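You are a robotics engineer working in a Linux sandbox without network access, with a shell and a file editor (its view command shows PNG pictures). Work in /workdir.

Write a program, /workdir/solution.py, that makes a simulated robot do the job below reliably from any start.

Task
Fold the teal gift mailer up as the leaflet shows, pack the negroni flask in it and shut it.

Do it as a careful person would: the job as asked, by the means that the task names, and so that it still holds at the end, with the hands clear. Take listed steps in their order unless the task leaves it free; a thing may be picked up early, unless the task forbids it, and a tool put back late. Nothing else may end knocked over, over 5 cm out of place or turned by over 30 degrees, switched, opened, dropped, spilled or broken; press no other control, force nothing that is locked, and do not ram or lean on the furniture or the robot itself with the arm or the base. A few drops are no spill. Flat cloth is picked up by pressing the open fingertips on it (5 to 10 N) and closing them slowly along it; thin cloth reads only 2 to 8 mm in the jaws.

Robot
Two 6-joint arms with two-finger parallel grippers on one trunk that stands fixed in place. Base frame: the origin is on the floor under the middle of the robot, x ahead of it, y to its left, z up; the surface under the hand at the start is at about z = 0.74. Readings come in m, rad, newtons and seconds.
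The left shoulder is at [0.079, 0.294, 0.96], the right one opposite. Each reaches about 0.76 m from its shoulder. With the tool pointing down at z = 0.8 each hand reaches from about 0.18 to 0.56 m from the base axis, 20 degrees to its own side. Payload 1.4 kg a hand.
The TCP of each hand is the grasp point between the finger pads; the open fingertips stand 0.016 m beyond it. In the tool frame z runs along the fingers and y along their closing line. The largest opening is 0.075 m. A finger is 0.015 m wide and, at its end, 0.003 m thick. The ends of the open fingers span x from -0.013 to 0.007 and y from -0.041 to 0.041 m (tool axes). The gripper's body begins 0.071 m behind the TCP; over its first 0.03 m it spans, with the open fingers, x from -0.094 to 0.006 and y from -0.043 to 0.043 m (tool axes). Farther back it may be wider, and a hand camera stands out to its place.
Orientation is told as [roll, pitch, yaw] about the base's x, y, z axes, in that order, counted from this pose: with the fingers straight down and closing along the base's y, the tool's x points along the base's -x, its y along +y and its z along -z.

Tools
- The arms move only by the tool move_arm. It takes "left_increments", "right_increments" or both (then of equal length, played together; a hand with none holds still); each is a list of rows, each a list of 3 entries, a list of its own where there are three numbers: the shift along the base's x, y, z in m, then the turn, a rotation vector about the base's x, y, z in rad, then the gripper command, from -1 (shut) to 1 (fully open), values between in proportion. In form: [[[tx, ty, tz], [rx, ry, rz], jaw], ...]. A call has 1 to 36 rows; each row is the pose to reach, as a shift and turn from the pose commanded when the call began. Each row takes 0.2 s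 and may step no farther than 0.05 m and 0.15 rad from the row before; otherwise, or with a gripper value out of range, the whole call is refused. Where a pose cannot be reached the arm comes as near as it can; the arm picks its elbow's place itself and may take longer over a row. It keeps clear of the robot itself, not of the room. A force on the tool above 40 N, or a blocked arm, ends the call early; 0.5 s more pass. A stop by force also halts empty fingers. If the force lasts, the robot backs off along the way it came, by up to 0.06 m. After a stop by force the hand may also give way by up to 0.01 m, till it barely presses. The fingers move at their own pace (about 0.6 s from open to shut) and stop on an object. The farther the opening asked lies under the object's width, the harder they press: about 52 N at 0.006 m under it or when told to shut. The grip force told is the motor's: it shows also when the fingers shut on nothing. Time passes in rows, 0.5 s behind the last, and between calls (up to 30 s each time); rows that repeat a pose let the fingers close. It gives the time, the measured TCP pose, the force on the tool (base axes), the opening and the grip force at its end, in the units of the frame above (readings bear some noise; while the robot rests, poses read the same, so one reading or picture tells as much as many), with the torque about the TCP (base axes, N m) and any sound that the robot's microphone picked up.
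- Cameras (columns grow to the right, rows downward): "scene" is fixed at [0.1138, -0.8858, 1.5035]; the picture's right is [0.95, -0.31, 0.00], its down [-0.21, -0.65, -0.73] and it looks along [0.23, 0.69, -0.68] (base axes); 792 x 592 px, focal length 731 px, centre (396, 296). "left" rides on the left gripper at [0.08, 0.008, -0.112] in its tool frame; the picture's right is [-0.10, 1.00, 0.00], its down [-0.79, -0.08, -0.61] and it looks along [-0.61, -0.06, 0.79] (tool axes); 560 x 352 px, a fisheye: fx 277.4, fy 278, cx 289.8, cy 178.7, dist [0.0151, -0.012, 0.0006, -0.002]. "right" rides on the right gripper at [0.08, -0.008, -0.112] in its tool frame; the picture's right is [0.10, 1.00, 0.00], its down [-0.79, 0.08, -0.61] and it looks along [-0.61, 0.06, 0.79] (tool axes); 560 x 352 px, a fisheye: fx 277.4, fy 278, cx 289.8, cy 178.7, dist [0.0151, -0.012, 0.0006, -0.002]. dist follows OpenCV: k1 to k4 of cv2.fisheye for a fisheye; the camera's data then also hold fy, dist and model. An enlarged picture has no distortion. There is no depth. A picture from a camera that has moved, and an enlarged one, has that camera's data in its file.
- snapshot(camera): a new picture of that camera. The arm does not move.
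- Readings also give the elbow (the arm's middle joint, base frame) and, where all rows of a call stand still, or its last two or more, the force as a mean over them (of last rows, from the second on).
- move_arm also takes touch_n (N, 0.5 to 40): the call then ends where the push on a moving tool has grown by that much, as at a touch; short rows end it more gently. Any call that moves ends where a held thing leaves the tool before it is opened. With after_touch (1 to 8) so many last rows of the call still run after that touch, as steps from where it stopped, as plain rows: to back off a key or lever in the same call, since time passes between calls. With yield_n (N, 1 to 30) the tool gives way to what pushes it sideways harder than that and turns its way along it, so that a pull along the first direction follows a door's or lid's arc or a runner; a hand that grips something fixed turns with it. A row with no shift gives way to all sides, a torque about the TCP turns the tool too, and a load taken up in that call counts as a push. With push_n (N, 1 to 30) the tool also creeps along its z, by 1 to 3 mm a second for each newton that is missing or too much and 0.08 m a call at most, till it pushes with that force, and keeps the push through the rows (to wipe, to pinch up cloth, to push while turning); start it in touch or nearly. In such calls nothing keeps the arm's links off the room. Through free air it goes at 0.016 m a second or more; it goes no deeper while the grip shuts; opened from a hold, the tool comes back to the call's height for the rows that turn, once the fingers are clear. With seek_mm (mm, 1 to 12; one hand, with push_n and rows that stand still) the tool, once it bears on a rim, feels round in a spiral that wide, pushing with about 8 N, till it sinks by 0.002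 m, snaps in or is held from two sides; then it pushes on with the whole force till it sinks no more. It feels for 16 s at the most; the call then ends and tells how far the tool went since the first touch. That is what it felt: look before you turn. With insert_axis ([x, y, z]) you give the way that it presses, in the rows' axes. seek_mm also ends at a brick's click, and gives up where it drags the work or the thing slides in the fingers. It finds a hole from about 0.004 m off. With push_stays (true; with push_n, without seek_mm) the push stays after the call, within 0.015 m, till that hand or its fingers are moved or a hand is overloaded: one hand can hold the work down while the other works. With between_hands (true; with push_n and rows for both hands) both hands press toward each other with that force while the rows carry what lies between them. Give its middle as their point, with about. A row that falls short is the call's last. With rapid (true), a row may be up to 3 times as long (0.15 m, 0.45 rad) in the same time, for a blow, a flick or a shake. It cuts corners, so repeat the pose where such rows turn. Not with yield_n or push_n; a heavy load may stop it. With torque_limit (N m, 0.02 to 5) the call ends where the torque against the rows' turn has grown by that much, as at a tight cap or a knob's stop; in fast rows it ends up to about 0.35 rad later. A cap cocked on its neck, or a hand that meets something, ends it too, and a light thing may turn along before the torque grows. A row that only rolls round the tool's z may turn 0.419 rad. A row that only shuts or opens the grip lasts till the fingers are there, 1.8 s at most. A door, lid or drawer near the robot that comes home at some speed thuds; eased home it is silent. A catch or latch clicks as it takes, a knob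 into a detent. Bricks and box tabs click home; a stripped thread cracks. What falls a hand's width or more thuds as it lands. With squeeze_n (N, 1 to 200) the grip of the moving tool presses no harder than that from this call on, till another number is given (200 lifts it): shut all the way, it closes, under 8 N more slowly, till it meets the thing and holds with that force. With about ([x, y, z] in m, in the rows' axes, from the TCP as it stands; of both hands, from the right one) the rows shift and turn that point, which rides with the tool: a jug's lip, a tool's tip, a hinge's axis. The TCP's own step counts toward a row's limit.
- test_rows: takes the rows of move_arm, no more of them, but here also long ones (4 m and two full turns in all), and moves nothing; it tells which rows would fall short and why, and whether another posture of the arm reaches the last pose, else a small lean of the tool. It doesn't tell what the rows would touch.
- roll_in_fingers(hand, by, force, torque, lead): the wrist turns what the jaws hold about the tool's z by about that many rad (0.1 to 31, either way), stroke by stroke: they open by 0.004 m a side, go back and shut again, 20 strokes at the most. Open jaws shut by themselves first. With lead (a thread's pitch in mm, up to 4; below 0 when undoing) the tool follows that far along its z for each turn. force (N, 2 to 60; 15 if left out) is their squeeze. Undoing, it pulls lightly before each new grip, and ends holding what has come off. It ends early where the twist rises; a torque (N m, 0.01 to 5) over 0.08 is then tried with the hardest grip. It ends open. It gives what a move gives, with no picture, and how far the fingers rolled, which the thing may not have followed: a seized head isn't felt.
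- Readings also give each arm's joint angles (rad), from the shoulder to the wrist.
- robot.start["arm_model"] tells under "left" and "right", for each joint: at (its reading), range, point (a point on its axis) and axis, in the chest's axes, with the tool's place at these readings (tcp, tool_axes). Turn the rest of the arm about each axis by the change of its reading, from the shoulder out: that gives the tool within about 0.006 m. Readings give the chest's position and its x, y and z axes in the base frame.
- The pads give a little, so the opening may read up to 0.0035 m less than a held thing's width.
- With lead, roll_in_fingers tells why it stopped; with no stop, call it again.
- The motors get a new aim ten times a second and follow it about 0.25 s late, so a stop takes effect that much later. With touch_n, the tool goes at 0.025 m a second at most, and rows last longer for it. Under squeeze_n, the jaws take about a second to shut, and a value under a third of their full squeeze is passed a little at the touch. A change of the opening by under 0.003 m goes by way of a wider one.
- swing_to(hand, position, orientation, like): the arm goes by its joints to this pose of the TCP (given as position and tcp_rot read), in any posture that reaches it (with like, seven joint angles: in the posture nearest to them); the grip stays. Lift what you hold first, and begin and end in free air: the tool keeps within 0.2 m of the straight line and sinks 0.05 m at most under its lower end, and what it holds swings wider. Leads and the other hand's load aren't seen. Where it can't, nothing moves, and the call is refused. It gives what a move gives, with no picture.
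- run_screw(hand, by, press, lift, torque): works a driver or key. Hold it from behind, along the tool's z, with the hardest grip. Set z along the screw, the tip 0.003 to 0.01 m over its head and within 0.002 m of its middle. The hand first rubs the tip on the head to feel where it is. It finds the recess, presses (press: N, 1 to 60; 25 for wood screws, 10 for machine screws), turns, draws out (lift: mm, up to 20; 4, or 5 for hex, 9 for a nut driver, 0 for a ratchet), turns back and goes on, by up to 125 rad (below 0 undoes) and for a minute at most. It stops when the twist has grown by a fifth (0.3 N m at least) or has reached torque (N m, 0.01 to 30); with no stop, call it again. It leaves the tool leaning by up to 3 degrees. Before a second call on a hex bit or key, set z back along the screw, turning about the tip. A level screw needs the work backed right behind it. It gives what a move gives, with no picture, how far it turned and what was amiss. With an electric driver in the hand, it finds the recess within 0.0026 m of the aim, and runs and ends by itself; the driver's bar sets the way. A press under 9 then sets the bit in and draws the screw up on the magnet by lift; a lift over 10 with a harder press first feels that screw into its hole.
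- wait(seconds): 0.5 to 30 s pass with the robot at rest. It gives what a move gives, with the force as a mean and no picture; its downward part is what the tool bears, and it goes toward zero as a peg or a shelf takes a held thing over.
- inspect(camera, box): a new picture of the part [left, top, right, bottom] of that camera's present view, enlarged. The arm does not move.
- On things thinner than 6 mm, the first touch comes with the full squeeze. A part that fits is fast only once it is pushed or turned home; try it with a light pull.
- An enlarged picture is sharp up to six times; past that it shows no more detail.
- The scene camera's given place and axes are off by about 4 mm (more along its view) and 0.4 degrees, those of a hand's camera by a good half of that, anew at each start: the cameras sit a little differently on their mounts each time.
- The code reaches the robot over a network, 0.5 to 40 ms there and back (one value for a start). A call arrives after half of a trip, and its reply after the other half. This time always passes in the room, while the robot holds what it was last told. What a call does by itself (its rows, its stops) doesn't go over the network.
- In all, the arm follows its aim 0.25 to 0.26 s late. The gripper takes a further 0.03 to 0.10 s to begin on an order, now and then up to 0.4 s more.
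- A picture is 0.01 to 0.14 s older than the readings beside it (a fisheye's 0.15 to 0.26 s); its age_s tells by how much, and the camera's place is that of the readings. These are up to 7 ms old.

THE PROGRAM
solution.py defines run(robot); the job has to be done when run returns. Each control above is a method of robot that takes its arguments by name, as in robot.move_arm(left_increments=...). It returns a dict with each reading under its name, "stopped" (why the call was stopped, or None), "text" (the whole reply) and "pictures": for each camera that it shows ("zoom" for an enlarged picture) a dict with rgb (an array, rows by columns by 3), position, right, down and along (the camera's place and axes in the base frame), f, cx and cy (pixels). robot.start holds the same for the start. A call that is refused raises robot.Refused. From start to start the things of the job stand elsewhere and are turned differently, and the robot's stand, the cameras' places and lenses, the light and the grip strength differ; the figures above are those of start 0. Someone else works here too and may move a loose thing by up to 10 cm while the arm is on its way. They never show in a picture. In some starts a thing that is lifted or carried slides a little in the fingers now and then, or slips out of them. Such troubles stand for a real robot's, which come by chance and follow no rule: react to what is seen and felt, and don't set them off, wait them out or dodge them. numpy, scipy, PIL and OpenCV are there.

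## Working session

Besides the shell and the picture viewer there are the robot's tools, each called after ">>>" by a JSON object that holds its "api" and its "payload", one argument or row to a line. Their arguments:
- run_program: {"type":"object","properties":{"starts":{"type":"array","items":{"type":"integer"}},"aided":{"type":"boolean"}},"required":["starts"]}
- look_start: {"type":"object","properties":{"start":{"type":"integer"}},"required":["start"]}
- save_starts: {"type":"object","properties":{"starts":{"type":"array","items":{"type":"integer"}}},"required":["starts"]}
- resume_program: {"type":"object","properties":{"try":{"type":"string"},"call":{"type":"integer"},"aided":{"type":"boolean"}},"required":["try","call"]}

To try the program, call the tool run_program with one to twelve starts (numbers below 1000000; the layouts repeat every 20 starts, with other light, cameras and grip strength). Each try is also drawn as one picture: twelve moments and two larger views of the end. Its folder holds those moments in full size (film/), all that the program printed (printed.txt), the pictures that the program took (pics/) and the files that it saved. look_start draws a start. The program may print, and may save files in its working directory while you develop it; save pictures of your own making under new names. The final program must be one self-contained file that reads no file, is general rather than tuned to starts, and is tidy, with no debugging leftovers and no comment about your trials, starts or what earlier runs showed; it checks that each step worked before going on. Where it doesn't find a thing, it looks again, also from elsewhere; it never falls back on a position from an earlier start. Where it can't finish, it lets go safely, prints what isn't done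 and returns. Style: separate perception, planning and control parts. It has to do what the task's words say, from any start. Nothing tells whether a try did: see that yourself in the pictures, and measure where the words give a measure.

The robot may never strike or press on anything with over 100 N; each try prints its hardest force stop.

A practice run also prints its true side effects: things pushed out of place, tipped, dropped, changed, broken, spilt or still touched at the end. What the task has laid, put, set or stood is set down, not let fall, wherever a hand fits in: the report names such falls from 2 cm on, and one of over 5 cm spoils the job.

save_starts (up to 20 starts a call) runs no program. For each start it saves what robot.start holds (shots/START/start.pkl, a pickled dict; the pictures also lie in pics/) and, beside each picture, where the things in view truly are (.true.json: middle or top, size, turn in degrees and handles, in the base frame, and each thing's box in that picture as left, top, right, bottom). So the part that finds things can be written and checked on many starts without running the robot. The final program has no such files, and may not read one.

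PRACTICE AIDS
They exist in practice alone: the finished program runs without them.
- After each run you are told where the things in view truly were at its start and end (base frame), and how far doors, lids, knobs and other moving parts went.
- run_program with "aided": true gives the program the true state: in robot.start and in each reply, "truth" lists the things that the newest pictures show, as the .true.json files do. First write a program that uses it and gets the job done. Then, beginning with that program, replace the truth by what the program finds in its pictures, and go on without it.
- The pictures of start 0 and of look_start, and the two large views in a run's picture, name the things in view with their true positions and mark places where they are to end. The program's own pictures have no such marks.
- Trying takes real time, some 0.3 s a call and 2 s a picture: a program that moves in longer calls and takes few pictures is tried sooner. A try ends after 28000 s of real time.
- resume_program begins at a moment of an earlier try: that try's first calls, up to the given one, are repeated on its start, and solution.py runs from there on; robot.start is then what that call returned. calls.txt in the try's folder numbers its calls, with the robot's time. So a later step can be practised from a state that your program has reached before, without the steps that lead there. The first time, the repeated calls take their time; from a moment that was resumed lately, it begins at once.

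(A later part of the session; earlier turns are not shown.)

```bash
cd /workdir; cat src/70_job.py
```

```text
class Job:
    """The steps of the leaflet, each looked at afterwards and repeated if it did not take."""

    TRIES = 4
    SET_TIME = 4

    def __init__(self, robot):
        self.robot = robot
        self.arms = {s: ArmModel(robot.start, s) for s in SIDES}
        self.motion = Motion(robot, self.arms)
        self.servos = self.motion.servos
        self.calibration = Calibration(self.arms, robot.start["pictures"]["scene"])
        self.mailer, self.flask, self.table = Mailer(FLAT_PLACE), None, None
        self.site, self.packed = np.zeros(3), False

    def steps(self):
        return ([("find the blank", self.meet_blank, ()), ("move the flask aside", self.park_flask, ()),
                 ("pull the blank into reach", self.bring_blank, ()), ("measure the arms", self.calibrate, ()),
                 ("raise the front wall", self.raise_wall, ("front",)),
                 ("crease the front wall", self.crease_front, ()),
                 ("raise the back wall", self.raise_wall, ("back",))]
                + [(f"fold the {NAME[s]} ears in", self.fold_ears, (s,)) for s in SIDES]
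                + [(f"roll the {NAME[s]} wall over", self.roll_side, (s,)) for s in SIDES]
                + [("pack the flask", self.pack_flask, ())]
                + [(f"fold the lid's {NAME[s]} wing", self.fold_wing, (s,)) for s in (RIGHT, LEFT)]
                + [("fold the tuck flap", self.fold_flap, ()), ("shut the lid", self.shut_lid, ())])

    # ---- moves in the mailer's frame ----

    def placed(self, ways):
        return {s: [goal.moved(self.mailer.frame) for goal in aims] for s, aims in ways.items()}

    def go(self, ways, *speeds, **options):
        self.motion.path(self.placed(ways), *speeds, **options)

    def travel(self, ways):
        self.go(ways, 0.13, 0.7)

    def push(self, ways, most=10):
        self.motion.follow(self.placed(ways), most)

    def swing(self, goals):
        self.motion.swing({s: goal.moved(self.mailer.frame) for s, goal in goals.items()})

    def off_by(self, side, goal):
        """How far (mm) the fingertips are from an aim, in its own terms."""
        return ((inv(self.mailer.frame) @ self.servos[side].tip()) - goal.tip)[:3, 3] * (1, side, 1) / MM

    def lift(self, side, height=85):
        now = self.servos[side].aim()
        self.motion.path({side: [Aim(shift(0, 0, z * MM) @ now.tip, now.opening) for z in (6, height)]}, 0.12)

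    def hold(self, side, newtons, pull=0):
        """Press down on what lies under the fingertips, pulling it toward the robot."""
        self.motion.feel_down([side])
        self.motion.bear({side: self.mailer.frame[:3, :3] @ (-pull, 0, -newtons)})

    def check_pinch(self, side):
        if not 0.001 < self.servos[side].read_opening < 0.0045:
            raise Failed("the fingers missed the card")

    def let_set(self):
        self.robot.wait(seconds=self.SET_TIME)

    def retreat(self):
        """Let go, and draw each hand back along its fingers and up."""
        for side, servo in self.servos.items():
            servo.relax()
            tip, opening = servo.tip(), min(max(servo.read_opening + 0.012, servo.opening), FULL_OPENING)
            back = tip @ shift(0, 0, -0.05)
            way = [tip, back, shift(0, 0, max(0, TABLE_Z + 0.1 - back[2, 3])) @ back]
            try:
                self.motion.path({side: [Aim(spot, opening) for spot in way]}, squeeze_n=200)
            except Failed:
                self.motion.path({side: [Aim(spot, opening) for spot in (tip, shift(0, 0, 0.03) @ tip)]})

    # ---- looking ----

    def sight(self, view):
        hands = [part for s, servo in self.servos.items()
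                 for name, part in hand_solids(servo.tip(), servo.read_opening).items()
                 if s != view.side or name not in ("camera", "bracket", "motor")]
        return Sight(view, self.calibration.camera(view), hands)

    def look(self, *sides):
        return [self.sight(view) for view in self.motion.look(*sides)]

    def survey(self, guesses=(), doubtful=(), sides=SIDES):
        """Look at the mailer and take over its place and its folds."""
        guesses = [self.mailer, *guesses]
        for rise in (0, 0.025, 0.05):
            self.swing({s: lookout(s, self.packed).moved(shift(0, 0, rise)) for s in sides})
            sights = self.look(*sides)
            if rise and self.mailer.folds["back"] < 20:
                place = find_blank(sights)
                guesses += [] if place is None else [Mailer(place, self.mailer.folds)]
            mailer, agreement = MailerFit(sights).find(guesses, doubtful)
            if agreement > 0.6:
                self.mailer = mailer
                return sights
            doubtful = CREASES
        raise Failed("the mailer cannot be made out")

    def fold(self, action, wanted, least, doubtful=None, sprung=(), leniency=1.5, heard=False):
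        """Do an action until the creases stand at the least angles, less the leniency for each repeat.

        It should give the wanted angles; sprung lists others that it may leave.
        With heard, a click must have come as well.
        """
        for repeat in range(self.TRIES):
            before = self.mailer
            try:
                action()
            except Failed:
                self.retreat()
            self.survey([*map(self.mailer.folded, (wanted, *sprung)), before], doubtful or list(wanted))
            folded = all(self.mailer.folds[crease] >= angle - leniency * repeat for crease, angle in least.items())
            if folded and (self.motion.clicks or not heard):
                return
        raise Failed("the card does not stay folded")

    # ---- getting ready ----

    def sight_blank(self, sights):
        """Hand the views of the flat blank to the calibration."""
        for sight in sights:
            if not self.calibration.add(sight.view):
                place = find_blank([sight])
                if place is not None:
                    self.calibration.add(sight.view, place)

    def meet_blank(self):
        sights = [self.sight(self.motion.view(s, self.robot.start)) for s in (0, *SIDES)]
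        for y in (0.0, -0.1, 0.1, None):
            place = find_blank(sights)
            if place is not None:
                break
            if y is None:
                raise Failed("no flat blank is in sight")
            self.mailer = Mailer((FLAT_PLACE[0], y, 0))
            self.swing({s: lookout(s).moved(shift(0, 0, 0.06)) for s in SIDES})
            sights = self.look(0, *SIDES)
        self.calibration.new_place(place)
        self.sight_blank(sights)
        self.calibration.solve()
        self.mailer = Mailer((np.clip(place[0] + 0.03, 0.33, 0.39), np.clip(place[1], -0.08, 0.08), 0))
        for key in ((0, 100, 130, (0, -5, 10)), (-10, 105, 90, (60, -10, 20))):
            self.swing({s: aim(s, *key, 75) for s in SIDES})
            sights += self.look(*SIDES)
            self.sight_blank(sights[-2:])
            self.calibration.solve()
        self.mailer = Mailer(self.calibration.places[-1])
        self.seek_flask(sights)
        self.table = Table([sight.from_camera(self.calibration.camera(sight.view))
                            for sight in sights if sight.view.side], self.mailer, self.flask)

    def bring_blank(self):
        for attempt in range(self.TRIES + 2):
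            middle = on_table((max(self.mailer.place[0], 0.37), max(self.mailer.place[1], -0.05), 0))
            self.motion.swing({s: lookout(s).moved(middle) for s in SIDES})
            sights = self.look(*SIDES)
            place = find_blank(sights)
            if place is None:
                place = find_blank(sights + self.look(0))
            if place is None:
                raise Failed("the blank is out of sight")
            self.mailer = Mailer(MailerFit(sights).find([Mailer(place)], ())[0].place)
            if self.lies_at(FLAT_PLACE, 0.8 + 0.15 * attempt):
                return
            try:
                self.drag_blank()
            except Failed:
                self.retreat()
        raise Failed("the blank does not follow the fingers")

    def drag_blank(self):
        """Slide the blank along under two fingertips."""
        start = self.mailer.place
        most = np.array([0.1, 0.25, 0.9])
        end = start + np.clip(wrap(FLAT_PLACE + self.site - start), -most, most)
        touches, frames = plan_drag(start, end)
        self.swing({s: touches[s].moved(shift(0, 0, 0.035)) for s in SIDES})
        self.go({s: [touches[s]] for s in SIDES})
        self.motion.feel_down(SIDES)
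        self.motion.bear({s: (0, 0, -8) for s in SIDES})
        for frame in frames[1:]:
            self.motion.slide({s: frame @ touches[s].tip for s in SIDES}, 8, 0.0045 if frame is frames[-1] else 0.02)
        self.motion.bear({s: (0, 0, -3) for s in SIDES})
        self.motion.path({s: [Aim(shift(0, 0, z) @ self.servos[s].tip()) for z in (0.008, 0.05)] for s in SIDES})
        self.mailer = Mailer(end)

    def calibrate(self):
        middle = on_table(FLAT_PLACE + 0.4 * self.site)
        for _ in range(self.TRIES):
            self.calibration.new_place(self.mailer.place)
            self.sight_blank(self.look(0, *SIDES))
            for left, right in zip(calibration_aims(LEFT), calibration_aims(RIGHT)):
                self.motion.swing({LEFT: left.moved(middle), RIGHT: right.moved(middle)})
                self.sight_blank(self.look(*SIDES))
            agreeing = self.calibration.solve()
            self.survey()
            if agreeing >= 11:
                return
        raise Failed("the views of the blank disagree")

    # ---- the flask ----

    @staticmethod
    def spot_flask(sights):
        return next((flask for flask in map(find_flask, sights) if flask is not None), None)

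    def seek_flask(self, sights):
        """Look over the table until the flask is found; the views are added to the sights."""
        for x, y, yaw in ((0.4, 0.28, 0), (0.48, 0.15, -10), (0.3, 0.3, -20), (0.36, 0.15, 30)):
            self.motion.swing({LEFT: aim(LEFT, 0, 0, 215, (yaw, -20, 0), 75).moved(on_table((x, y, 0))),
                               RIGHT: lookout(RIGHT, True).moved(on_table(FLAT_PLACE * (1, -1, 0)))})
            sights += self.look(0, LEFT)
            self.flask = self.spot_flask(sights[::-1])
            if self.flask is not None:
                return
        raise Failed("the flask is out of sight")

    def coax_flask(self):
        """Slide the flask into reach under a fingertip."""
        over, way = plan_coaxing(self.arms[LEFT], self.flask)
        self.motion.swing({LEFT: over.moved(shift(0, 0, 0.04))})
        self.motion.path({LEFT: [over]})
        self.motion.feel_down([LEFT])
        self.motion.bear({LEFT: (0, 0, -6)})
        self.motion.slide({LEFT: shift(*way) @ self.servos[LEFT].tip()}, 6, 0.02)
        self.servos[LEFT].relax()
        self.lift(LEFT, 40)
        self.flask = shift(*way) @ self.flask

    def holds_flask(self):
        return self.servos[LEFT].opening == 0 and abs(self.servos[LEFT].read_opening - FLASK_WIDTH) < 0.006

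    def take_flask(self, plan):
        """Look at the flask from above it until it is where it was thought to be, then grip it."""
        for _ in range(2 * self.TRIES):
            if self.flask is None:
                self.seek_flask([])
            planned = plan(self.flask)
            if planned is None:
                self.coax_flask()
                continue
            thought = self.flask @ planned[0]
            self.motion.swing({LEFT: flask_hover(thought)})
            self.flask = self.spot_flask(self.look(LEFT))
            planned = None if self.flask is None else plan(self.flask)
            if planned is not None:
                moved = gap(self.flask @ planned[0], thought)
                if np.linalg.norm(moved[:3]) < 0.02 and np.linalg.norm(moved[3:]) < 0.4:
                    break
        else:
            raise Failed("the flask cannot be gripped")
        take, self.flask = self.flask @ planned[0], None
        self.motion.path({LEFT: [Aim(shift(0, 0, 0.035) @ take, FULL_OPENING)]}, 0.12)
        self.motion.follow({LEFT: [Aim(shift(0, 0, 0.01) @ take, FULL_OPENING)]}, 4)
        if self.servos[LEFT].miss()[2] > 0.006:
            raise Failed("a finger met the flask")
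        self.motion.path({LEFT: [Aim(take, FULL_OPENING), Aim(take)]}, 0.04, squeeze_n=200)
        if not self.holds_flask():
            raise Failed("the fingers missed the flask")
        return planned

    def set_flask_down(self, opening):
        self.motion.feel_down([LEFT], 0.004, 6, carrying=True)
        self.servos[LEFT].relax()
        end = shift(0, 0, 0.001) @ self.servos[LEFT].tip()
        self.motion.path({LEFT: [Aim(shift(0, 0, z) @ end, opening) for z in (0, 0, 0.04)]})
        return end

    def park_flask(self):
        self.site, spots = plan_site(self.table, self.arms[LEFT].points[0])
        enough = min(flask_room(spots[-1], self.site, self.table), 0.022) - 0.012
        for _ in range(self.TRIES + 2):
            if self.flask is not None and flask_room(self.flask, self.site, self.table) > enough:
                return
            try:
                _, way = self.take_flask(lambda flask: plan_parking(self.arms[LEFT], flask, spots))
                self.motion.path({LEFT: way}, 0.1, carrying=True)
                self.motion.path({LEFT: [flask_hover(self.set_flask_down(FULL_OPENING))]}, 0.12)
                self.flask = self.spot_flask(self.look(LEFT))
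            except Failed:
                self.retreat()
        raise Failed("the flask stays in the way")

    def flask_inside(self, sights):
        floor = self.mailer.frame @ shift(0, 0, THICK)
        for sight in sights:
            flask = find_flask(sight, floor, (0.075, 0.11))
            if flask is not None:
                ends = apply(inv(floor) @ flask, [(FLASK_FOOT, 0, 0), (FLASK_CAP, 0, 0)])
                return (np.abs(ends[:, :2]) < (0.04, 0.09)).all()
        return False

    def pack_flask(self):
        self.carry(LID_PLACE, 90)
        for _ in range(self.TRIES):
            self.swing({s: aside(s) for s in SIDES})
            try:
                self.lay_flask_in(*self.take_flask(lambda flask: plan_packing(self.arms[LEFT], flask, self.mailer)))
                inside = self.flask_inside(self.look(LEFT))
                self.travel({LEFT: [aim(LEFT, -70, 110, 125, (60, -10, 10), 75)]})
            except Failed:
                inside = False
                self.retreat()
            self.packed = self.flask_inside(self.survey()) or inside
            if self.packed:
                return
        raise Failed("the flask is not in the mailer")

    def lay_flask_in(self, grip, way):
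        """Carry the flask low to the mailer, see that it still sits right in the fingers, and set it in."""
        self.motion.path({LEFT: way[:2]}, 0.1, carrying=True)
        ground = self.servos[LEFT].tip() @ inv(grip)
        held = find_flask(self.look(LEFT)[0], ground, (0.13, 0.06))
        if held is None or not self.holds_flask() or abs((inv(ground) @ held)[0, 3]) > 0.014:
            self.set_flask_down(FULL_OPENING)
            raise Failed("the flask has slid in the fingers")
        self.motion.path({LEFT: way[2:]}, 0.13, carrying=True)
        self.set_flask_down(0.066)
        self.travel({LEFT: [aim(LEFT, -8, 0, 80, (90, -7, 5), 66), aim(LEFT, -16, 30, 100, (90, -7, 0), 75)]})

    # ---- the tray ----

    def carry(self, place, angle):
        """Move the mailer by its front wall, and leave that wall at an angle."""
        for _ in range(self.TRIES):
            now, before = np.clip(self.mailer.folds["front"], 65, 90), self.mailer
            try:
                self.swing({LEFT: front_grip(now, 85, 36), RIGHT: aside(RIGHT)})
                self.go({LEFT: [front_grip(now, 24, opening) for opening in (36, 0, 0)]}, 0.1)
                self.check_pinch(LEFT)
                self.mailer = Mailer(place + self.site, {**before.folds, "front": angle})
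                self.go({LEFT: [front_grip(angle, *key) for key in ((24, 0, 1.5), (24, 0), (24, 30), (85, 30))]})
            except Failed:
                self.retreat()
            self.survey([before], ["front"])
            if self.lies_at(place):
                return
        raise Failed("the mailer cannot be moved")

    def lies_at(self, place, slack=1.0):
        return (np.abs(self.mailer.place - place - self.site) / slack < (0.012, 0.018, 7 * DEG)).all()

    def pry(self, side, at, top):
        """Push a pad on the end of a flat panel and lever it up; gives the table's felt height."""
        for _ in range(3):
            self.go({side: [at(0, 10, 25), at(0, 4, 6)]})
            self.motion.feel_down([side], newtons=7)
            table = self.off_by(side, at(0, 3, 0))[2]
            self.go({side: [at(0, -4, table - 1, 6)] + [at(0, -4, table - 1.5, 12)] * 2}, 0.04)
            self.go({side: [at(angle, -4, table, 12) for angle in (1, 2, *np.linspace(0, top, 5)[1:])]}, 0.04)
            if self.off_by(side, at(top, -4, table))[1] > -6:
                return table
            self.go({side: [at(top, 6, table + 2), at(top - 4, 16, table)]}, 0.06)
        raise Failed("the card's edge slips off the pad")

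    def raise_wall(self, wall):
        ear = (wall + " ear", LEFT)

        def action():
            stroke, at = WallStroke(wall, self.mailer, WALL_PLACE + self.site), pry_ear(wall)
            self.travel({LEFT: [at(0, 10, 45)], RIGHT: over_floor(RIGHT, *stroke.HOLD[wall])})
            self.hold(RIGHT, 19)
            if self.mailer.folds[ear] < 9:
                table = self.pry(LEFT, at, 38)
                self.robot.wait(seconds=1.5)
                self.go({LEFT: [at(38, 6, table + 2), at(34, 16, table)]}, 0.06)
            self.go({LEFT: [under_ear(wall, 64, 14), under_ear(wall, 58, 4)]}, 0.06)
            self.go({LEFT: stroke.fork()}, 0.04)
            self.go({LEFT: [stroke.clamp()] * 2})
            self.check_pinch(LEFT)
            self.lift(RIGHT, 75)
            self.swing({RIGHT: aside(RIGHT)})
            self.go({LEFT: stroke.rise()}, 0.05, 0.5)
            self.let_set()
            self.go({LEFT: stroke.ease()}, 0.05, 0.5)
            self.mailer = Mailer(stroke.place, self.mailer.folds)
            self.travel({LEFT: [aim(LEFT, TOWARD[wall] * 30 - 20, 205, 110, (0, -5, 25), 26)]})

        self.fold(action, {wall: 65 if wall == "front" else 78}, {wall: 50 if wall == "front" else 66}, [wall, ear])

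    def crease_front(self):
        """Bend the front wall far over, so that it stays upright."""
        def action():
            if not self.lies_at(WALL_PLACE):
                self.carry(WALL_PLACE, 72)
            self.travel({LEFT: [aim(LEFT, -70, 120, 95, (90, -15, 30))],
                         RIGHT: over_floor(RIGHT, 38, -5, (90, 1, 35))})
            self.hold(RIGHT, 13, 4)
            self.travel({LEFT: [aim(LEFT, -92, 30, 65, (90, -20, 35)), front_push(52, 44, 4)]})
            self.push({LEFT: [front_push(angle, 44, newtons=newtons)
                              for angle, newtons in ((78, 0), (100, 3), (120, 6), (136, 8))]}, 6)
            self.motion.bear({LEFT: self.mailer.frame[:3, :3] @ (12, 0, -17)})
            self.let_set()
            self.let_set()
            self.go({LEFT: [front_push(angle, 42, 5) for angle in (135, 115, 95, 75)]
                     + [aim(LEFT, -75, 110, 95, (90, -15, 30))]})
            self.lift(RIGHT)

        self.fold(action, {"front": 85}, {"front": 81}, ["front"] + [("front ear", s) for s in SIDES])

    def fold_ears(self, side):
        ears = {wall: (wall + " ear", side) for wall in ("back", "front")}

        def action():
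            self.carry(EAR_PLACE[side], 78)
            self.go({-side: over_floor(-side, -39, 47, (90, 0, 31))}, 0.1)
            self.hold(-side, 15)
            for wall, ear in ears.items():
                if self.mailer.folds[ear] < 58:
                    come, around, leave = ear_ways(side, wall)
                    self.travel({side: come})
                    self.push({side: around})
                    self.let_set()
                    self.travel({side: leave})
            self.lift(-side)

        self.fold(action, dict.fromkeys(ears.values(), 73), dict.fromkeys(ears.values(), 58))

    def roll_side(self, side):
        """Raise a side wall, roll it over the ears and latch its tabs in the floor."""
        outer, top, inner = (("outer", side), ("top", side), ("inner", side))
        loose = self.mailer.folds["outer", -side] < 80

        def action():
            self.carry(ROLL_PLACE[side], 90)
            if self.mailer.folds[outer] > 8:
                self.survey(doubtful=[top, inner])
            self.motion.clicks = 0
            if self.mailer.folds[outer] > 78:
                self.travel({side: [roll_pinch(side, z, 38) for z in (90, 40)]})
            else:
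                self.roll_over(side, loose)
            self.pinch_side(side)
            self.latch_side(side)
            self.let_go(-side)
            above, near, on = (aim(side, -18, 88, z, (0, -22, 5)) for z in (85, 60, 57))
            self.go({side: [above, near] + [on.pressing(10)] * 8 + [above]})

        square = dict.fromkeys(("front", "back", ("front ear", side), ("back ear", side), outer), 89)
        self.fold(action, {**square, top: 86, inner: 93}, {outer: 80}, ["back", "front", outer],
                  [{outer: 50, top: 42, inner: 62}, {outer: 45, top: 26, inner: 6}], heard=True)

    def let_go(self, side):
        now = self.servos[side].aim()
        if now.tip[2, 3] < TABLE_Z + 0.06:
            opening = 0.04 if self.servos[side].read_opening > 0.001 else 0
            self.motion.path({side: [Aim(shift(x, 0, z) @ now.tip, opening)
                                     for x, z in ((0, 0.002), (-0.015, TABLE_Z + 0.09 - now.tip[2, 3]))]}, 0.1)

    def prop(self, side, wall, angle, upright):
        self.let_go(side)
        self.go({side: [ear_prop(side, wall, angle, *key) for key in ((40, 45), (40,), (0,), (0,))]}, 0.1)
        self.check_pinch(side)
        self.go({side: [ear_prop(side, wall, part).pressing(8) for part in np.linspace(angle + 1, upright, 4)]})

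    def roll_over(self, side, loose):
        """Loose walls are set upright on the way, or their ears would stand too high."""
        self.travel({side: [aim(side, -25, 200, 110, (0, -16, 15), 30)],
                     -side: over_floor(-side, -15, 50, (0, -23, 9))})
        self.hold(-side, 17)
        for _ in range(self.TRIES):
            start, bend = self.mailer.folds["outer", side], self.mailer.bend(side)
            if start + bend > 14:
                break
            self.pry_side_up(side)
        else:
            raise Failed("the side wall stays flat")
        come, raising = (reroll_ways if bend > 65 else roll_ways)(side, start)
        self.go({side: come}, 0.1)
        self.push({side: raising})
        if loose:
            self.prop(-side, "front", 79, 97)
            self.prop(-side, "back", 74, 92)
        self.push({side: [roll_push(side, 90, *key) for key in ((130, 34, 0, 40), (148, 34, 0, 32))]}, 12)

    def pry_side_up(self, side):
        top, inner, at = ("top", side), ("inner", side), pry_side(side)
        self.travel({side: [at(0, 10, 40)]})
        table = self.pry(side, at, 40)
        self.go({side: [at(bend, -4, table, newtons) for bend, newtons in ((52, 8), (64, 6), (74, 4))]}, 0.04)
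        self.robot.wait(seconds=2)
        self.go({side: [at(60, -4, 0), at(45, -2, 0), at(35, 20, 0)]})
        self.survey([self.mailer.folded({top: 15, inner: 15})], [top], [side])

    def pinch_side(self, side):
        self.push({side: [roll_pinch(side, 20, 32), roll_pinch(side, 10, 38)]}, 6)
        for openings in ((26, 14, 0, 0), (14, 0, 0), (14, 0, 0)):
            self.go({side: [roll_pinch(side, 10, opening) for opening in openings]}, 0.03)
            if 0.006 < self.servos[side].read_opening < 0.0105:
                return
        raise Failed("the side wall does not close over the ears")

    def latch_side(self, side):
        """Wipe down the pinched wall until its tabs click."""
        for squeeze in (8, 11, 13):
            self.go({side: [roll_pinch(side, 10, 0)] * 5}, squeeze_n=squeeze)
            self.go({side: [roll_pinch(side, z, 0).pressing(share * squeeze)
                            for z, share in ((8, 1), (6, 1.75), (5, 2), (5, 2))]}, 0.01)
            if self.motion.clicks:
                break
            self.go({side: [roll_pinch(side, z, 13) for z in (6, 6, 6, 10)]}, 0.02, squeeze_n=200)
            self.go({side: [roll_pinch(side, 10, 0)] * 2})
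        self.go({side: [roll_pinch(side, 4, 0).pressing(10)] * 5}, squeeze_n=4)
        self.go({side: [aim(side, u, 89.8, z, (0, -22, 0), opening)
                        for u, z, opening in ((-18, 6, 16), (-18, 9, 60), (-35, 90, 60))]}, squeeze_n=200)

    # ---- the lid ----

    def fold_wing(self, side):
        """Pinch a wing and bend it so far that it stays square to the lid."""
        def action():
            if not self.lies_at(LID_PLACE):
                self.carry(LID_PLACE, 90)
            start = np.clip(self.mailer.folds["wing", side], 0, 85)
            self.travel({side: [aim(side, -25, 150, 170, (90, -8, 35), 60), wing_pinch(side, start, 60, 20, 20)],
                         -side: [aim(-side, -55, 135, 80, (15, -12, 35)), wing_stop(-side, 112, 40)]})
            self.go({side: [wing_pinch(side, start, opening) for opening in (60, 0, 0)],
                     -side: [wing_stop(-side)]}, 0.1)
            self.check_pinch(side)
            angles, place = np.linspace(start, 150, 11)[1:], LID_PLACE + self.site
            self.go(wing_turn(side, self.mailer, place, zip(angles, np.linspace(0, 1.3, 10).clip(0, 1))))
            self.let_set()
            self.go(wing_turn(side, self.mailer, place, ((140, 0.5), (130, 0), (108, 0), (90, 0))))
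            self.go({side: [wing_pinch(side, 90, 30), wing_pinch(side, 90, 30, 0, 50)],
                     -side: [wing_stop(-side), aim(-side, -55, 135, 80, (15, -12, 35))]})
            self.travel({side: [aim(side, -55, 130, 175, (0, -22, 10), 30)]})

        self.fold(action, {("wing", side): 87}, {("wing", side): 81})

    def fold_flap(self):
        def action():
            if not self.lies_at(LID_PLACE):
                self.carry(LID_PLACE, 90)
            start = np.clip(self.mailer.folds["flap"], 0, 60)
            self.travel({LEFT: [aim(LEFT, -30, 120, 215, (60, -12, 25), 60), flap_pinch(start, start - 1, 60, off=40)],
                         RIGHT: [aside(RIGHT)]})
            self.go({LEFT: [flap_pinch(start, start - 3, *key) for key in ((60,), (0,), (0, 10))]}, 0.1)
            self.check_pinch(LEFT)
            self.go({LEFT: [flap_pinch(angle, angle - 3, 0, 11) for angle in np.linspace(start, 70, 5)[1:]]})
            for angle, opening in ((85, 12), (105, 16), (128, 20)):
                self.go({LEFT: [flap_pinch(angle, 64, opening, 8, before=4)]})
            self.let_set()
            self.go({LEFT: [flap_pinch(100, 66, 24, before=8, lid=0), flap_pinch(70, 66, 34, lid=0),
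                            flap_pinch(70, 58, 34, off=40, lid=0)]})
            self.travel({LEFT: [aim(LEFT, -55, 110, 200, (60, -25, 25), 34)]})

        self.fold(action, {"flap": 58}, {"flap": 46})

    def shut_lid(self):
        """Lower the lid, squeeze the flap in behind the front wall and press the lid home."""
        def action():
            if not self.lies_at(LID_PLACE) and self.mailer.folds["lid"] < 10:
                self.carry(LID_PLACE, 90)
            start, flap = min(self.mailer.folds["lid"] - 6, 40), self.mailer.folds["flap"]
            wall = [aim(RIGHT, -5, v, z, (0, 0, 33)) for v, z in ((135, 100), (100, 80), (89, 68))]
            self.travel({LEFT: [aim(LEFT, -40, 100, 230, (70, -15, 30), 72), lid_push(start, -60, 0, 75, 14),
                                lid_push(start, 16, -5, 75, 10)], RIGHT: wall})
            self.hold(RIGHT, 19)
            try:
                self.push({LEFT: [lid_push(*key) for key in ((5, 17, -8), (20, 17, -12), (35, 19, -16), (47, 24, -18))
                                  if key[0] > start]}, 6)
                self.go({LEFT: [lid_corner(47, flap)]})
                self.push({LEFT: [lid_corner(*key) for key in (
                    (47, 75), (47, 95), (47, 110), (48, 116), (50, 116), (53, 116), (58, 116), (63, 114),
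                    (69, 111), (75, 107, 28), (79, 100, 21))]}, 7)
                self.push({LEFT: [lid_push(82, 25, 28, 46), lid_push(85, 22, 14, 60), lid_push(88, 22, 10),
                                  lid_push(90, 22, 10).pressing(10)]}, 7)
            except Failed:
                self.servos[LEFT].relax()
                self.lift(LEFT, 125)
                raise
            self.let_set()
            self.go({LEFT: [lid_push(90, 22, 10, off=10), lid_push(90, 22, 10, off=90)]})
            self.lift(RIGHT, 60)

        self.fold(action, {"back": 91, "lid": 91, "flap": 88}, {"lid": 85, "flap": 80}, leniency=0)


def run(robot):
    job = Job(robot)
    steps = job.steps()
    for index, (_, step, arguments) in enumerate(steps):
        try:
            step(*arguments)
        except (Failed, robot.Refused) as trouble:
            print(f"Stopped: {trouble}. Not done: {'; '.join(name for name, _, _ in steps[index:])}.")
            try:
                job.retreat()
            except (Failed, robot.Refused):
                print("The hands could not be drawn back.")
            return
    print("The mailer is folded, packed and shut.")
```

```bash
cd /workdir; cat src/50_plan.py
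```

```text
# =============================================================================
# Planning
#
# Aims are laid out in the mailer's frame, in mm and degrees, with v counted
# toward the side of the hand that does the work.
# =============================================================================

class Aim:
    """A fingertip pose, the jaws' opening and the force to bear on the work there.

    The trim is added to the joints' command to make up for a load that was felt.
    """

    def __init__(self, tip, opening=0.0, force=(0, 0, 0), joints=None, trim=0.0):
        self.tip, self.opening, self.joints, self.trim = tip, opening, joints, trim
        self.force = np.array(force, float)

    def moved(self, frame):
        return Aim(frame @ self.tip, self.opening, frame[:3, :3] @ self.force)

    def pressing(self, newtons):
        return Aim(self.tip, self.opening, (0, 0, -newtons))


def attitude(side, yaw=0.0, back=0.0, out=0.0):
    """A hand's axes, mirrored for the two sides.

    At yaw 0 the jaws close along v and the fingers' slanted edge faces the lid;
    yaw turns that edge toward the other hand. The wrist then leans toward the
    lid (back) and toward the hand's own side (out).
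    """
    return rotv((-side * out * DEG, back * DEG, 0)) @ rotv((0, 0, -side * yaw * DEG)) @ DOWN


def aim(side, u, v, z, lean=(0, 0, 0), opening=0, force=(0, 0, 0)):
    return Aim(pose(attitude(side, *lean), np.array([u, side * v, z]) * MM), opening * MM,
               np.array(force) * (1, side, 1))


def unit(degrees):
    return np.array([np.cos(degrees * DEG), np.sin(degrees * DEG)])


TRUNK_FRONT = 0.165


def leeway(arm, aims):
    """The least room that the joints keep along a run of aims in the base frame; below 0 at the trunk."""
    if any(apply(goal.tip, part.corners)[:, 0].min() < TRUNK_FRONT for goal in aims for part in HAND_BODY.values()):
        return -1.0
    joints, least = None, np.inf
    for a, b in zip(aims[:1] + aims, aims):
        for part in (0.25, 0.5, 0.75, 1):
            joints = arm.solve(blend(a.tip, b.tip, part), joints)
            if arm.room(joints) < 0:
                return -1.0
            least = min(least, arm.room(joints))
    return least


# Where the arms have the best reach for each kind of work: (x, y, yaw) of the mailer.
FLAT_PLACE = np.array([0.40, 0.05, 0])
WALL_PLACE = np.array([0.378, 0.05, 0])
EAR_PLACE = {LEFT: np.array([0.37, 0.05, 0]), RIGHT: np.array([0.375, 0.10, -18 * DEG])}
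ROLL_PLACE = {LEFT: np.array([0.37, 0.05, 0]), RIGHT: np.array([0.375, 0.11, 0])}
LID_PLACE = np.array([0.38, 0.07, 0])
# What blank and hands sweep over meanwhile, in mm.
SWEPT = np.float32([(150, -300), (150, 370), (380, 382), (475, 350), (485, 285), (560, 285), (610, 200),
                    (685, 150), (685, -300)])
TOWARD = {"front": -1, "back": 1}


def lookout(side, high=False):
    return aim(side, -85, 140, 200, (0, -18, 10), 75) if high else aim(side, -80, 140, 135, (0, -10, 10), 75)


def aside(side):
    return aim(side, -70, 255, 150, (0, -10, 10), 75)


def calibration_aims(side):
    return [aim(side, *spot, lean, 75) for spot, lean in (
        ((40, 110, 140), (0, 0, 10)), ((40, 110, 120), (70, 0, 20)), ((-20, 115, 130), (130, -10, 15)),
        ((50, 80, 80), (20, 15, 35)), ((70, 90, 90), (-40, 0, 10)), ((20, 115, 90), (40, -25, 10)))]


def over_floor(side, u, v, lean):
    """The way of a hand that comes to press on the floor of the mailer."""
    return [aim(side, np.clip(u, -25, 15), v + 30, 90, lean), aim(side, u, v, 12, lean)]


def plan_drag(start, end):
    """Where on the flat blank the two fingertips go, and the frames through which they slide it.

    It goes sideways first, then away from the robot; the hands keep off the trunk and the leaflet.
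    """
    def touches(u, v, span):
        turn = pose(rotv((0, 0, -(start[2] + end[2]) / 2)), (u * MM, v * MM, 0))
        return {s: aim(s, 0, span, 16, (0, -4, (80 - span) / 10)).moved(turn) for s in SIDES}

    def merit(spots):
        spots = np.array([spots[s].tip[:3, 3] for s in SIDES])
        on_card = all(any(cv2.pointPolygonTest(np.float32(panel.outline / MM), tuple(spot[:2] / MM), True) > 7
                          for panel in PANELS.values()) for spot in spots)
        x, y, _ = np.vstack([apply(on_table(place), spots) for place in (start, end)]).T
        room = min(x.min() - 0.28, y.min() + 0.22, 0.49 - x.max(), 0.03)
        return on_card, room - 0.1 * abs(spots[:, 1].mean()) + 0.2 * np.linalg.norm(spots[0] - spots[1])

    frames = [on_table(start)]
    for goal in (on_table((min(start[0], end[0]), *end[1:])), on_table(end)):
        move = gap(goal, frames[-1])
        count = int(np.linalg.norm(move[:3]) / 0.04 + abs(move[5]) / 0.35 + 0.9)
        frames += [blend(frames[-1], goal, (i + 1) / count) for i in range(count)]
    return max((touches(u, v, span) for span in (120, 104, 82) for u in range(-20, 111, 10) for v in (0, 20, 40, 60)),
               key=merit), frames


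def pad_at(side, u, v, z, back=0, force=(0, 0, 0)):
    """Half-open jaws with the outer pad's edge at v and its lowest corner at z."""
    goal = aim(side, u, v, z, (0, back, 12), 30, force)
    turn = goal.tip[:3, :3]
    lowest = min((turn @ (x, side * y, 0))[2] for x in (-5, 4) for y in (15, 17))
    return goal.moved(shift(*-np.r_[(turn @ (0, side * 15, 0))[:2], lowest] * MM))


def pry_ear(wall):
    """Aims of a pad that pushes on the end of a flat ear and so levers it up."""
    def at(angle, beyond, z, newtons=0):
        v, height = (90, z) + (51 + beyond) * unit(angle)
        return pad_at(LEFT, TOWARD[wall] * 76, v, height, 0, (0, *-newtons * unit(angle)))
    return at


def side_wall_point(outer, bend, along, z=1.3):
    """(v, z) on an inner wall; bend is its angle to the outer wall."""
    return (93.2, z) + 55.1 * unit(outer) + 6.9 * unit(outer + bend / 2) + along * unit(outer + bend)


def pry_side(side):
    """Aims of a pad that pushes on the end of a flat inner wall and so levers it up."""
    def at(bend, beyond, z, newtons=0):
        outer = min(bend / 10, 4)
        return pad_at(side, -2, *side_wall_point(outer, bend, 54.6 + beyond, z), -8 - bend / 7,
                      (0, *-newtons * unit(outer + bend)))
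    return at


def under_ear(wall, reach, angle):
    return aim(LEFT, TOWARD[wall] * 76, *((79.4, 10.6) + reach * unit(angle)), (0, 0, 45), 30)


def fork_ear(wall, angle, ear, slant, reach, height, opening, above=0):
    """Jaws astride a wall's left ear, slanted in the ear's plane toward the wall's top."""
    frame = panel_frames({wall: angle, (wall + " ear", LEFT): ear})[wall + " ear", LEFT]
    along, closing = -np.r_[unit(slant)[::-1] * (TOWARD[wall], 1), 0], np.array([0, 0, -1.0])
    spot = np.array([TOWARD[wall] * (54 + height), 90 + reach, 1.3 + above]) * MM
    return Aim(frame @ pose(np.c_[cross(closing, along), closing, along], spot), opening * MM)


class WallStroke:
    """Raising a wall by its left ear.

    Each key holds the wall's angle, the ear's, the fingers' slant, and the shift
    and turn of the mailer from its place that keep the wrist within its range.
    """

    GRIP = {"front": (14, 27), "back": (20, 25)}
    RISE = {"front": [(0, 50, 20, 22, 0), (50, 42, 20, 14, 0), (95, 10, 20, 2, 0), (95, 5, 68, -10, 0),
                      (130, 0, 68, -25, 0)],
            "back": [(0, 48, 10, -10, 0), (50, 42, 10, -20, 0), (92, 12, 22, -8, -3), (100, 5, 38, -3, -5),
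                     (125, 0, 38, 7, -5), (158, 0, 38, 17, -14)]}
    EASE = {"front": [(95, 0, 68, -10, 0), (72, 0, 68, 0, 0)],
            "back": [(120, 0, 38, 7, -5), (86, 0, 38, -3, 0)]}
    HOLD = {"front": (-30, 30, (90, 0, 25)), "back": (24, 20, (90, -17, 22))}

    def __init__(self, wall, mailer, place):
        self.wall, self.mailer, self.place = wall, mailer, place

    def fork(self):
        """From under the raised ear to astride it."""
        _, ear, slant = self.RISE[self.wall][0][:3]
        return ([under_ear(self.wall, *key) for key in ((43, 5), (43, 14), (43, 26), (42, 38), (41, 47))]
                + [fork_ear(self.wall, 0, *key, 24, 9) for key in (
                    (50, 3, 30, 24), (ear, slant / 2, 24, 26), (ear, slant, *self.GRIP[self.wall]))])

    def clamp(self):
        return fork_ear(self.wall, *self.RISE[self.wall][0][:3], *self.GRIP[self.wall], 0)

    def at(self, angle, ear, slant, ahead, turn, opening=0, off=0):
        corner = shift(TOWARD[self.wall] * 0.054, 0.1, 0)
        goal = on_table(self.place + (ahead * MM, 0, 0)) @ corner @ delta(np.r_[[0] * 5, turn * DEG]) @ inv(corner)
        grip = self.GRIP[self.wall] + 12 * unit(self.RISE[self.wall][0][2]) + (off - 12) * unit(slant)
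        fork = fork_ear(self.wall, angle, ear, slant, *grip, opening).moved(
            inv(self.mailer.frame) @ blend(self.mailer.frame, goal, min(angle / 60, 1)))
        lowest = min(apply(frame, solid.corners)[:, 2].min()
                     for name, (solid, frame) in hand_solids(fork.tip, fork.opening).items() if name[-1] != 0)
        return fork.moved(shift(0, 0, max(0, 0.013 - lowest)))

    def through(self, keys):
        return [self.at(*key) for a, b in zip(keys, keys[1:]) for key in np.linspace(a, b, 5)[1:]]

    def rise(self):
        return self.through(self.RISE[self.wall])

    def ease(self):
        last = self.EASE[self.wall][-1]
        return (self.through(self.RISE[self.wall][-1:] + self.EASE[self.wall])
                + [self.at(*last, 26), self.at(*last, 26, 55)])


def front_push(angle, height=42, before=3.5, newtons=0):
    """A fingertip on the outside of the front wall."""
    u, z = (54, 1.3) + height * unit(angle) + before * unit(angle - 90)
    ahead, down = newtons * unit(angle - 90)
    return aim(LEFT, -u, 20, z, (90, np.interp(angle, (60, 110), (-22, -30)), 35), 0, (ahead, 0, -down))


def front_grip(angle, height, opening, lift=0):
    """Jaws astride the front wall."""
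    u, z = (54, lift) + height * unit(angle)
    return aim(LEFT, -u, 28, z, (90, angle - 88, 10), opening)


def ear_ways(side, wall):
    """A fingertip's ways to an upright ear, round with it, and out again."""
    def at(angle, reach, z, lean):
        tilt = 0.17 if wall == "back" else 0.05
        v, inward = reach * unit(angle)
        return aim(side, TOWARD[wall] * (54 + z * tilt - inward), 90 + v, z + inward * tilt, lean)

    angles = (-8, 25, 55, 85, 108, 124, 128)
    if wall == "back":
        leans = [(15, 0, 57), (20, -15, 55), (45, -28, 47), (75, -28, 40)] + [(90, -25, 37)] * 3
        come = [aim(side, 0, 170, 90, (15, -10, 45)), aim(side, 70, 175, 45, (15, -5, 56)),
                at(-38, 42, 26, leans[0])]
        leave = [aim(side, 24, 85, 30, leans[-1]), aim(side, 20, 130, 35, (90, -15, 37))]
    else:
        leans = [(90, back, 35) for back in (-8, -8, -5, 0, 0, 0, 0)]
        come = [aim(side, -85, 125, 85, (90, -5, 30)), at(-45, 42, 26, (90, -12, 35))]
        leave = [aim(side, -25, 85, 30, leans[-1]), aim(side, -20, 130, 35, leans[-1])]
    return (come, [at(angle, 32, 25, lean) for angle, lean in zip(angles, leans)],
            leave + [aim(side, -12, 135, 88, (90, -3, 30))])


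def roll_push(side, outer, bend, along, out, opening=0):
    """The inner finger on the outside of an inner wall."""
    goal = aim(side, -18, *(side_wall_point(outer, bend, along) + 3 * unit(outer + bend - 90)),
               (0, -22, out), opening)
    return Aim(goal.tip @ shift(0, side * goal.opening / 2, 0), goal.opening)


def roll_ways(side, start):
    """A hand's ways to a side wall, and up with it until its inner part reaches over the ears."""
    keys = ((0, 9, 66, 45), (0, 13, 38, 45), (8, 24, 37, 45), (25, 36, 37, 42), (52, 40, 37, 34),
            (70, 45, 36, 25, 18), (86, 50, 36, 15, 36), (90, 80, 36, 6, 52), (90, 108, 37, 0, 50))
    if start < 25:
        come = [aim(side, -18, 230, 50, (0, -20, 40)), aim(side, -18, 226, 20, (0, -22, 45))]
    else:
        come, keys = [roll_push(side, start - 20, 25, 45, 35), roll_push(side, start - 5, 25, 38, 35)], keys[4:]
    return come, [roll_push(side, *key) for key in keys]


def reroll_ways(side, start):
    """The same for a side wall that has been rolled and has sprung open: the outer finger raises it."""
    def at(outer, out, opening, height=42):
        goal = aim(side, -18, *((93.2, 1.3) + height * unit(outer) + 1.5 * unit(outer - 90)), (0, -22, out), opening)
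        return Aim(goal.tip @ shift(0, -side * goal.opening / 2, 0), goal.opening)

    start = np.clip(start, 40, 70)
    return ([at(start - 12, 45, 75, height) for height in (85, 44)],
            [at(*key) for key in ((start + 5, 42, 72), (76, 34, 70), (89, 24, 66), (89, 10, 50))]
            + [roll_push(side, 89, 122, 38, 2, 43)])


def roll_pinch(side, z, opening):
    """Jaws astride a rolled side wall, the outer one close to it."""
    return aim(side, -18, min(89.8, 95.5 - opening / 2), z, (0, -22, 0), opening)


def ear_prop(side, wall, angle, opening=0, above=0):
    """Jaws astride a folded ear, by which they set its wall's angle."""
    u, z = (54, 1.3 + above) + 34 * unit(angle) + 30 * unit(angle + 90)
    lean = 55 - angle if wall == "back" else angle - 108
    return aim(side, TOWARD[wall] * (u - 0.3 * above), 91, z, (0, lean, 0), opening)


UPRIGHT = panel_frames({"back": 90})


def riding(panel, folds):
    """How a panel has moved from where it is when back wall, lid and flap stand upright."""
    return panel_frames(folds)[panel] @ inv(UPRIGHT[panel])


def wing_pinch(side, angle, opening, off=0, above=0):
    v, z = (114, 124 + above) + off * unit(40)
    return aim(side, 54, v, z, (90, 0, 50), opening).moved(
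        riding(("wing", side), {"back": 87, "lid": 2, ("wing", side): angle}))


def wing_stop(side, v=96.5, z=28):
    """A fingertip beside the mailer, which keeps it from turning with the far wing."""
    return aim(side, -42, v, z, (15, -10, 52))


def wing_turn(side, mailer, place, keys):
    """Both hands' ways through keys of (wing's angle, share of the mailer's turn against it)."""
    turned = place + (0.008, 0.015 * (side - 1), (4 - 12 * side) * DEG)
    ways = {side: [], -side: []}
    for angle, part in keys:
        frame = inv(mailer.frame) @ blend(mailer.frame, on_table(turned), part)
        ways[side].append(wing_pinch(side, angle, 0).moved(frame))
        ways[-side].append(wing_stop(-side).moved(frame))
    return ways


def pitched(pitch, out):
    """Axes of the left hand, closing across the lid's creases and pitched toward the front."""
    return rotv((0, -pitch * DEG, 0)) @ attitude(LEFT, 90, 0, out)


def flap_pinch(angle, pitch, opening, newtons=0, off=0, before=0, lid=-3):
    spot = np.r_[54 - before, (15, 196) + off * unit(60)] * MM
    spot = apply(riding("flap", {"back": 87, "lid": lid, "flap": angle}), spot)
    return Aim(pose(pitched(pitch, 30), spot), opening * MM, (0.2 * newtons, 0, -newtons))


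def outside(panel, lid, flap, past):
    """A point on the outside of lid or flap, so many mm past the crease between them."""
    return apply(riding(panel, {"back": 91, "lid": lid, "flap": flap}), np.array([55.3, -30, 160.8 + past]) * MM)


def astride_lid(rear, pitch, opening):
    """Open jaws whose rear finger touches the given point."""
    spot = rear + rotv((0, -pitch * DEG, 0)) @ (-opening / 2, 0, 0.003)
    return Aim(pose(pitched(pitch, 42), spot), opening)


def lid_push(lid, short, pitch, opening=72, off=0):
    """The rear finger on the lid, so many mm short of the flap."""
    clear = rotv((0, -lid * DEG, 0)) @ (off * MM, 0, 0)
    return astride_lid(outside("lid", lid, 0, -short) + clear, pitch, opening * MM)


def lid_corner(lid, flap, past=31):
    """One finger on the lid and one on the flap: between them they set both angles."""
    rear = outside("lid", lid, flap, -28)
    span = rear - outside("flap", lid, flap, past)
    return astride_lid(rear, np.arctan2(span[2], span[0]) / DEG, np.linalg.norm(span))


def flask_grips():
    """Hand poses across the flask's body, in its frame; the upright ones first."""
    leans = sorted(((pitch, roll) for pitch in (0, -10, 10, -20, 20, -30, 30, -40) for roll in (0, -8, 8)),
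                   key=lambda lean: abs(lean[0]) + 4 * abs(lean[1]))
    return [pose(rotv((0, 0, yaw)) @ attitude(LEFT, 0, *lean), (0, 0, 0.006))
            for lean in leans for yaw in (0, np.pi)]


def flask_hover(grip):
    """Above a grip, from where the hand's camera sees the whole flask."""
    return Aim(shift(0, 0, 0.04) @ grip @ shift(0.035, 0, -0.06), FULL_OPENING)


def flask_room(flask, site, table):
    """How far a flask lies from the table's edges and from what is swept over."""
    outline = apply(flask, FLASK_OUTLINE)
    return min(table.within(outline) - 0.015,
               *(-MM * cv2.pointPolygonTest(SWEPT, tuple(point[:2] / MM), True) for point in outline - site))


def plan_site(table, shoulder):
    """A shift of all places of work that keeps the mailer on the table, and good spots for the flask."""
    floor = np.array([(u, v, 0) for u in (-0.04, 0.04) for v in (-0.047, 0.047)])
    spots = [on_table((x, y, yaw)) for x in np.arange(0.3, 0.65, 0.02) for y in np.arange(0.1, 0.46, 0.02)
             for yaw in np.arange(0, 360, 30) * DEG]
    spots = [spot for spot in spots if table.within(apply(spot, FLASK_OUTLINE)) > 0.015]

    def merit(spot, site):
        way = (spot[:3, 3] - shoulder)[:2]
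        strain = np.linalg.norm(way) + 0.2 * abs(way @ spot[:2, 1])
        return min(flask_room(spot, site, table), 0.022) - 0.02 * strain - 0.3 * max(strain - 0.56, 0)

    options = []
    for back in np.arange(0, 0.11, 0.02):
        site = np.array([0.25 * back, -back, 0])
        support = min(table.within(apply(on_table(place + site), floor))
                      for place in (*EAR_PLACE.values(), *ROLL_PLACE.values()))
        ranked = sorted(spots, key=lambda spot: -merit(spot, site))[:24]
        if ranked:
            options.append((min(support, 0.015) + merit(ranked[0], site) - 0.3 * back, site, ranked))
    if not options:
        raise Failed("there is no room on the table")
    return max(options, key=lambda option: option[0])[1:]


def grips_in_reach(arm, flask):
    for grip in flask_grips():
        take = flask @ grip
        if leeway(arm, [flask_hover(take), Aim(shift(0, 0, 0.04) @ take), Aim(take)]) > 0.1:
            yield grip, take


def plan_parking(arm, flask, spots):
    """A grip on the flask, and the hand's poses on the way to one of the spots."""
    for grip, take in grips_in_reach(arm, flask):
        for end in (spot @ grip for spot in spots):
            if leeway(arm, [flask_hover(end), Aim(shift(0, 0, 0.04) @ end), Aim(end), Aim(take)]) > 0.1:
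                return grip, [Aim(shift(0, 0, 0.014) @ tip) for tip in (take, end)]
    return None


def plan_packing(arm, flask, mailer):
    """A grip on the flask, and the hand's poses on the way into the mailer."""
    for grip, take in grips_in_reach(arm, flask):
        cap_left = np.sign(grip[0, 0])
        middle = -cap_left * (FLASK_FOOT + FLASK_CAP) / 2 / MM
        way = [Aim(shift(0, 0, 0.014) @ take)]
        for u, v, z, yaw, back in ((-25, 205, 14, 15, -3), (-25, 185, 72, 5, -7), (-10, middle, 72, 0, -7),
                                   (-3, middle, 28, 0, -7), (-1, middle, 16, 0, -7)):
            turn = rotv((0, back * DEG, 0)) @ rotv((0, 0, (90 * cap_left + yaw) * DEG))
            way.append(Aim(mailer.frame @ pose(turn, np.array([u, v, z]) * MM) @ grip))
        if abs(grip[2, 1]) < 0.01 and leeway(arm, way) > 0.1:
            return grip, way
    return None


def plan_coaxing(arm, flask):
    """A fingertip above a flask that cannot be gripped where it lies, and the shift that draws it nearer."""
    way = (flask[:3, 3] - arm.points[0]) * (1, 1, 0)
    distance = np.linalg.norm(way)
    frame = on_table((*flask[:2, 3], np.arctan2(way[1], way[0])))
    over = aim(LEFT, 0, 0, 42, (0, np.interp(distance, (0.42, 0.65), (0, -50)), 0)).moved(frame)
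    return over, way / distance * np.clip(0.36 - distance, -0.06, 0.06)
```

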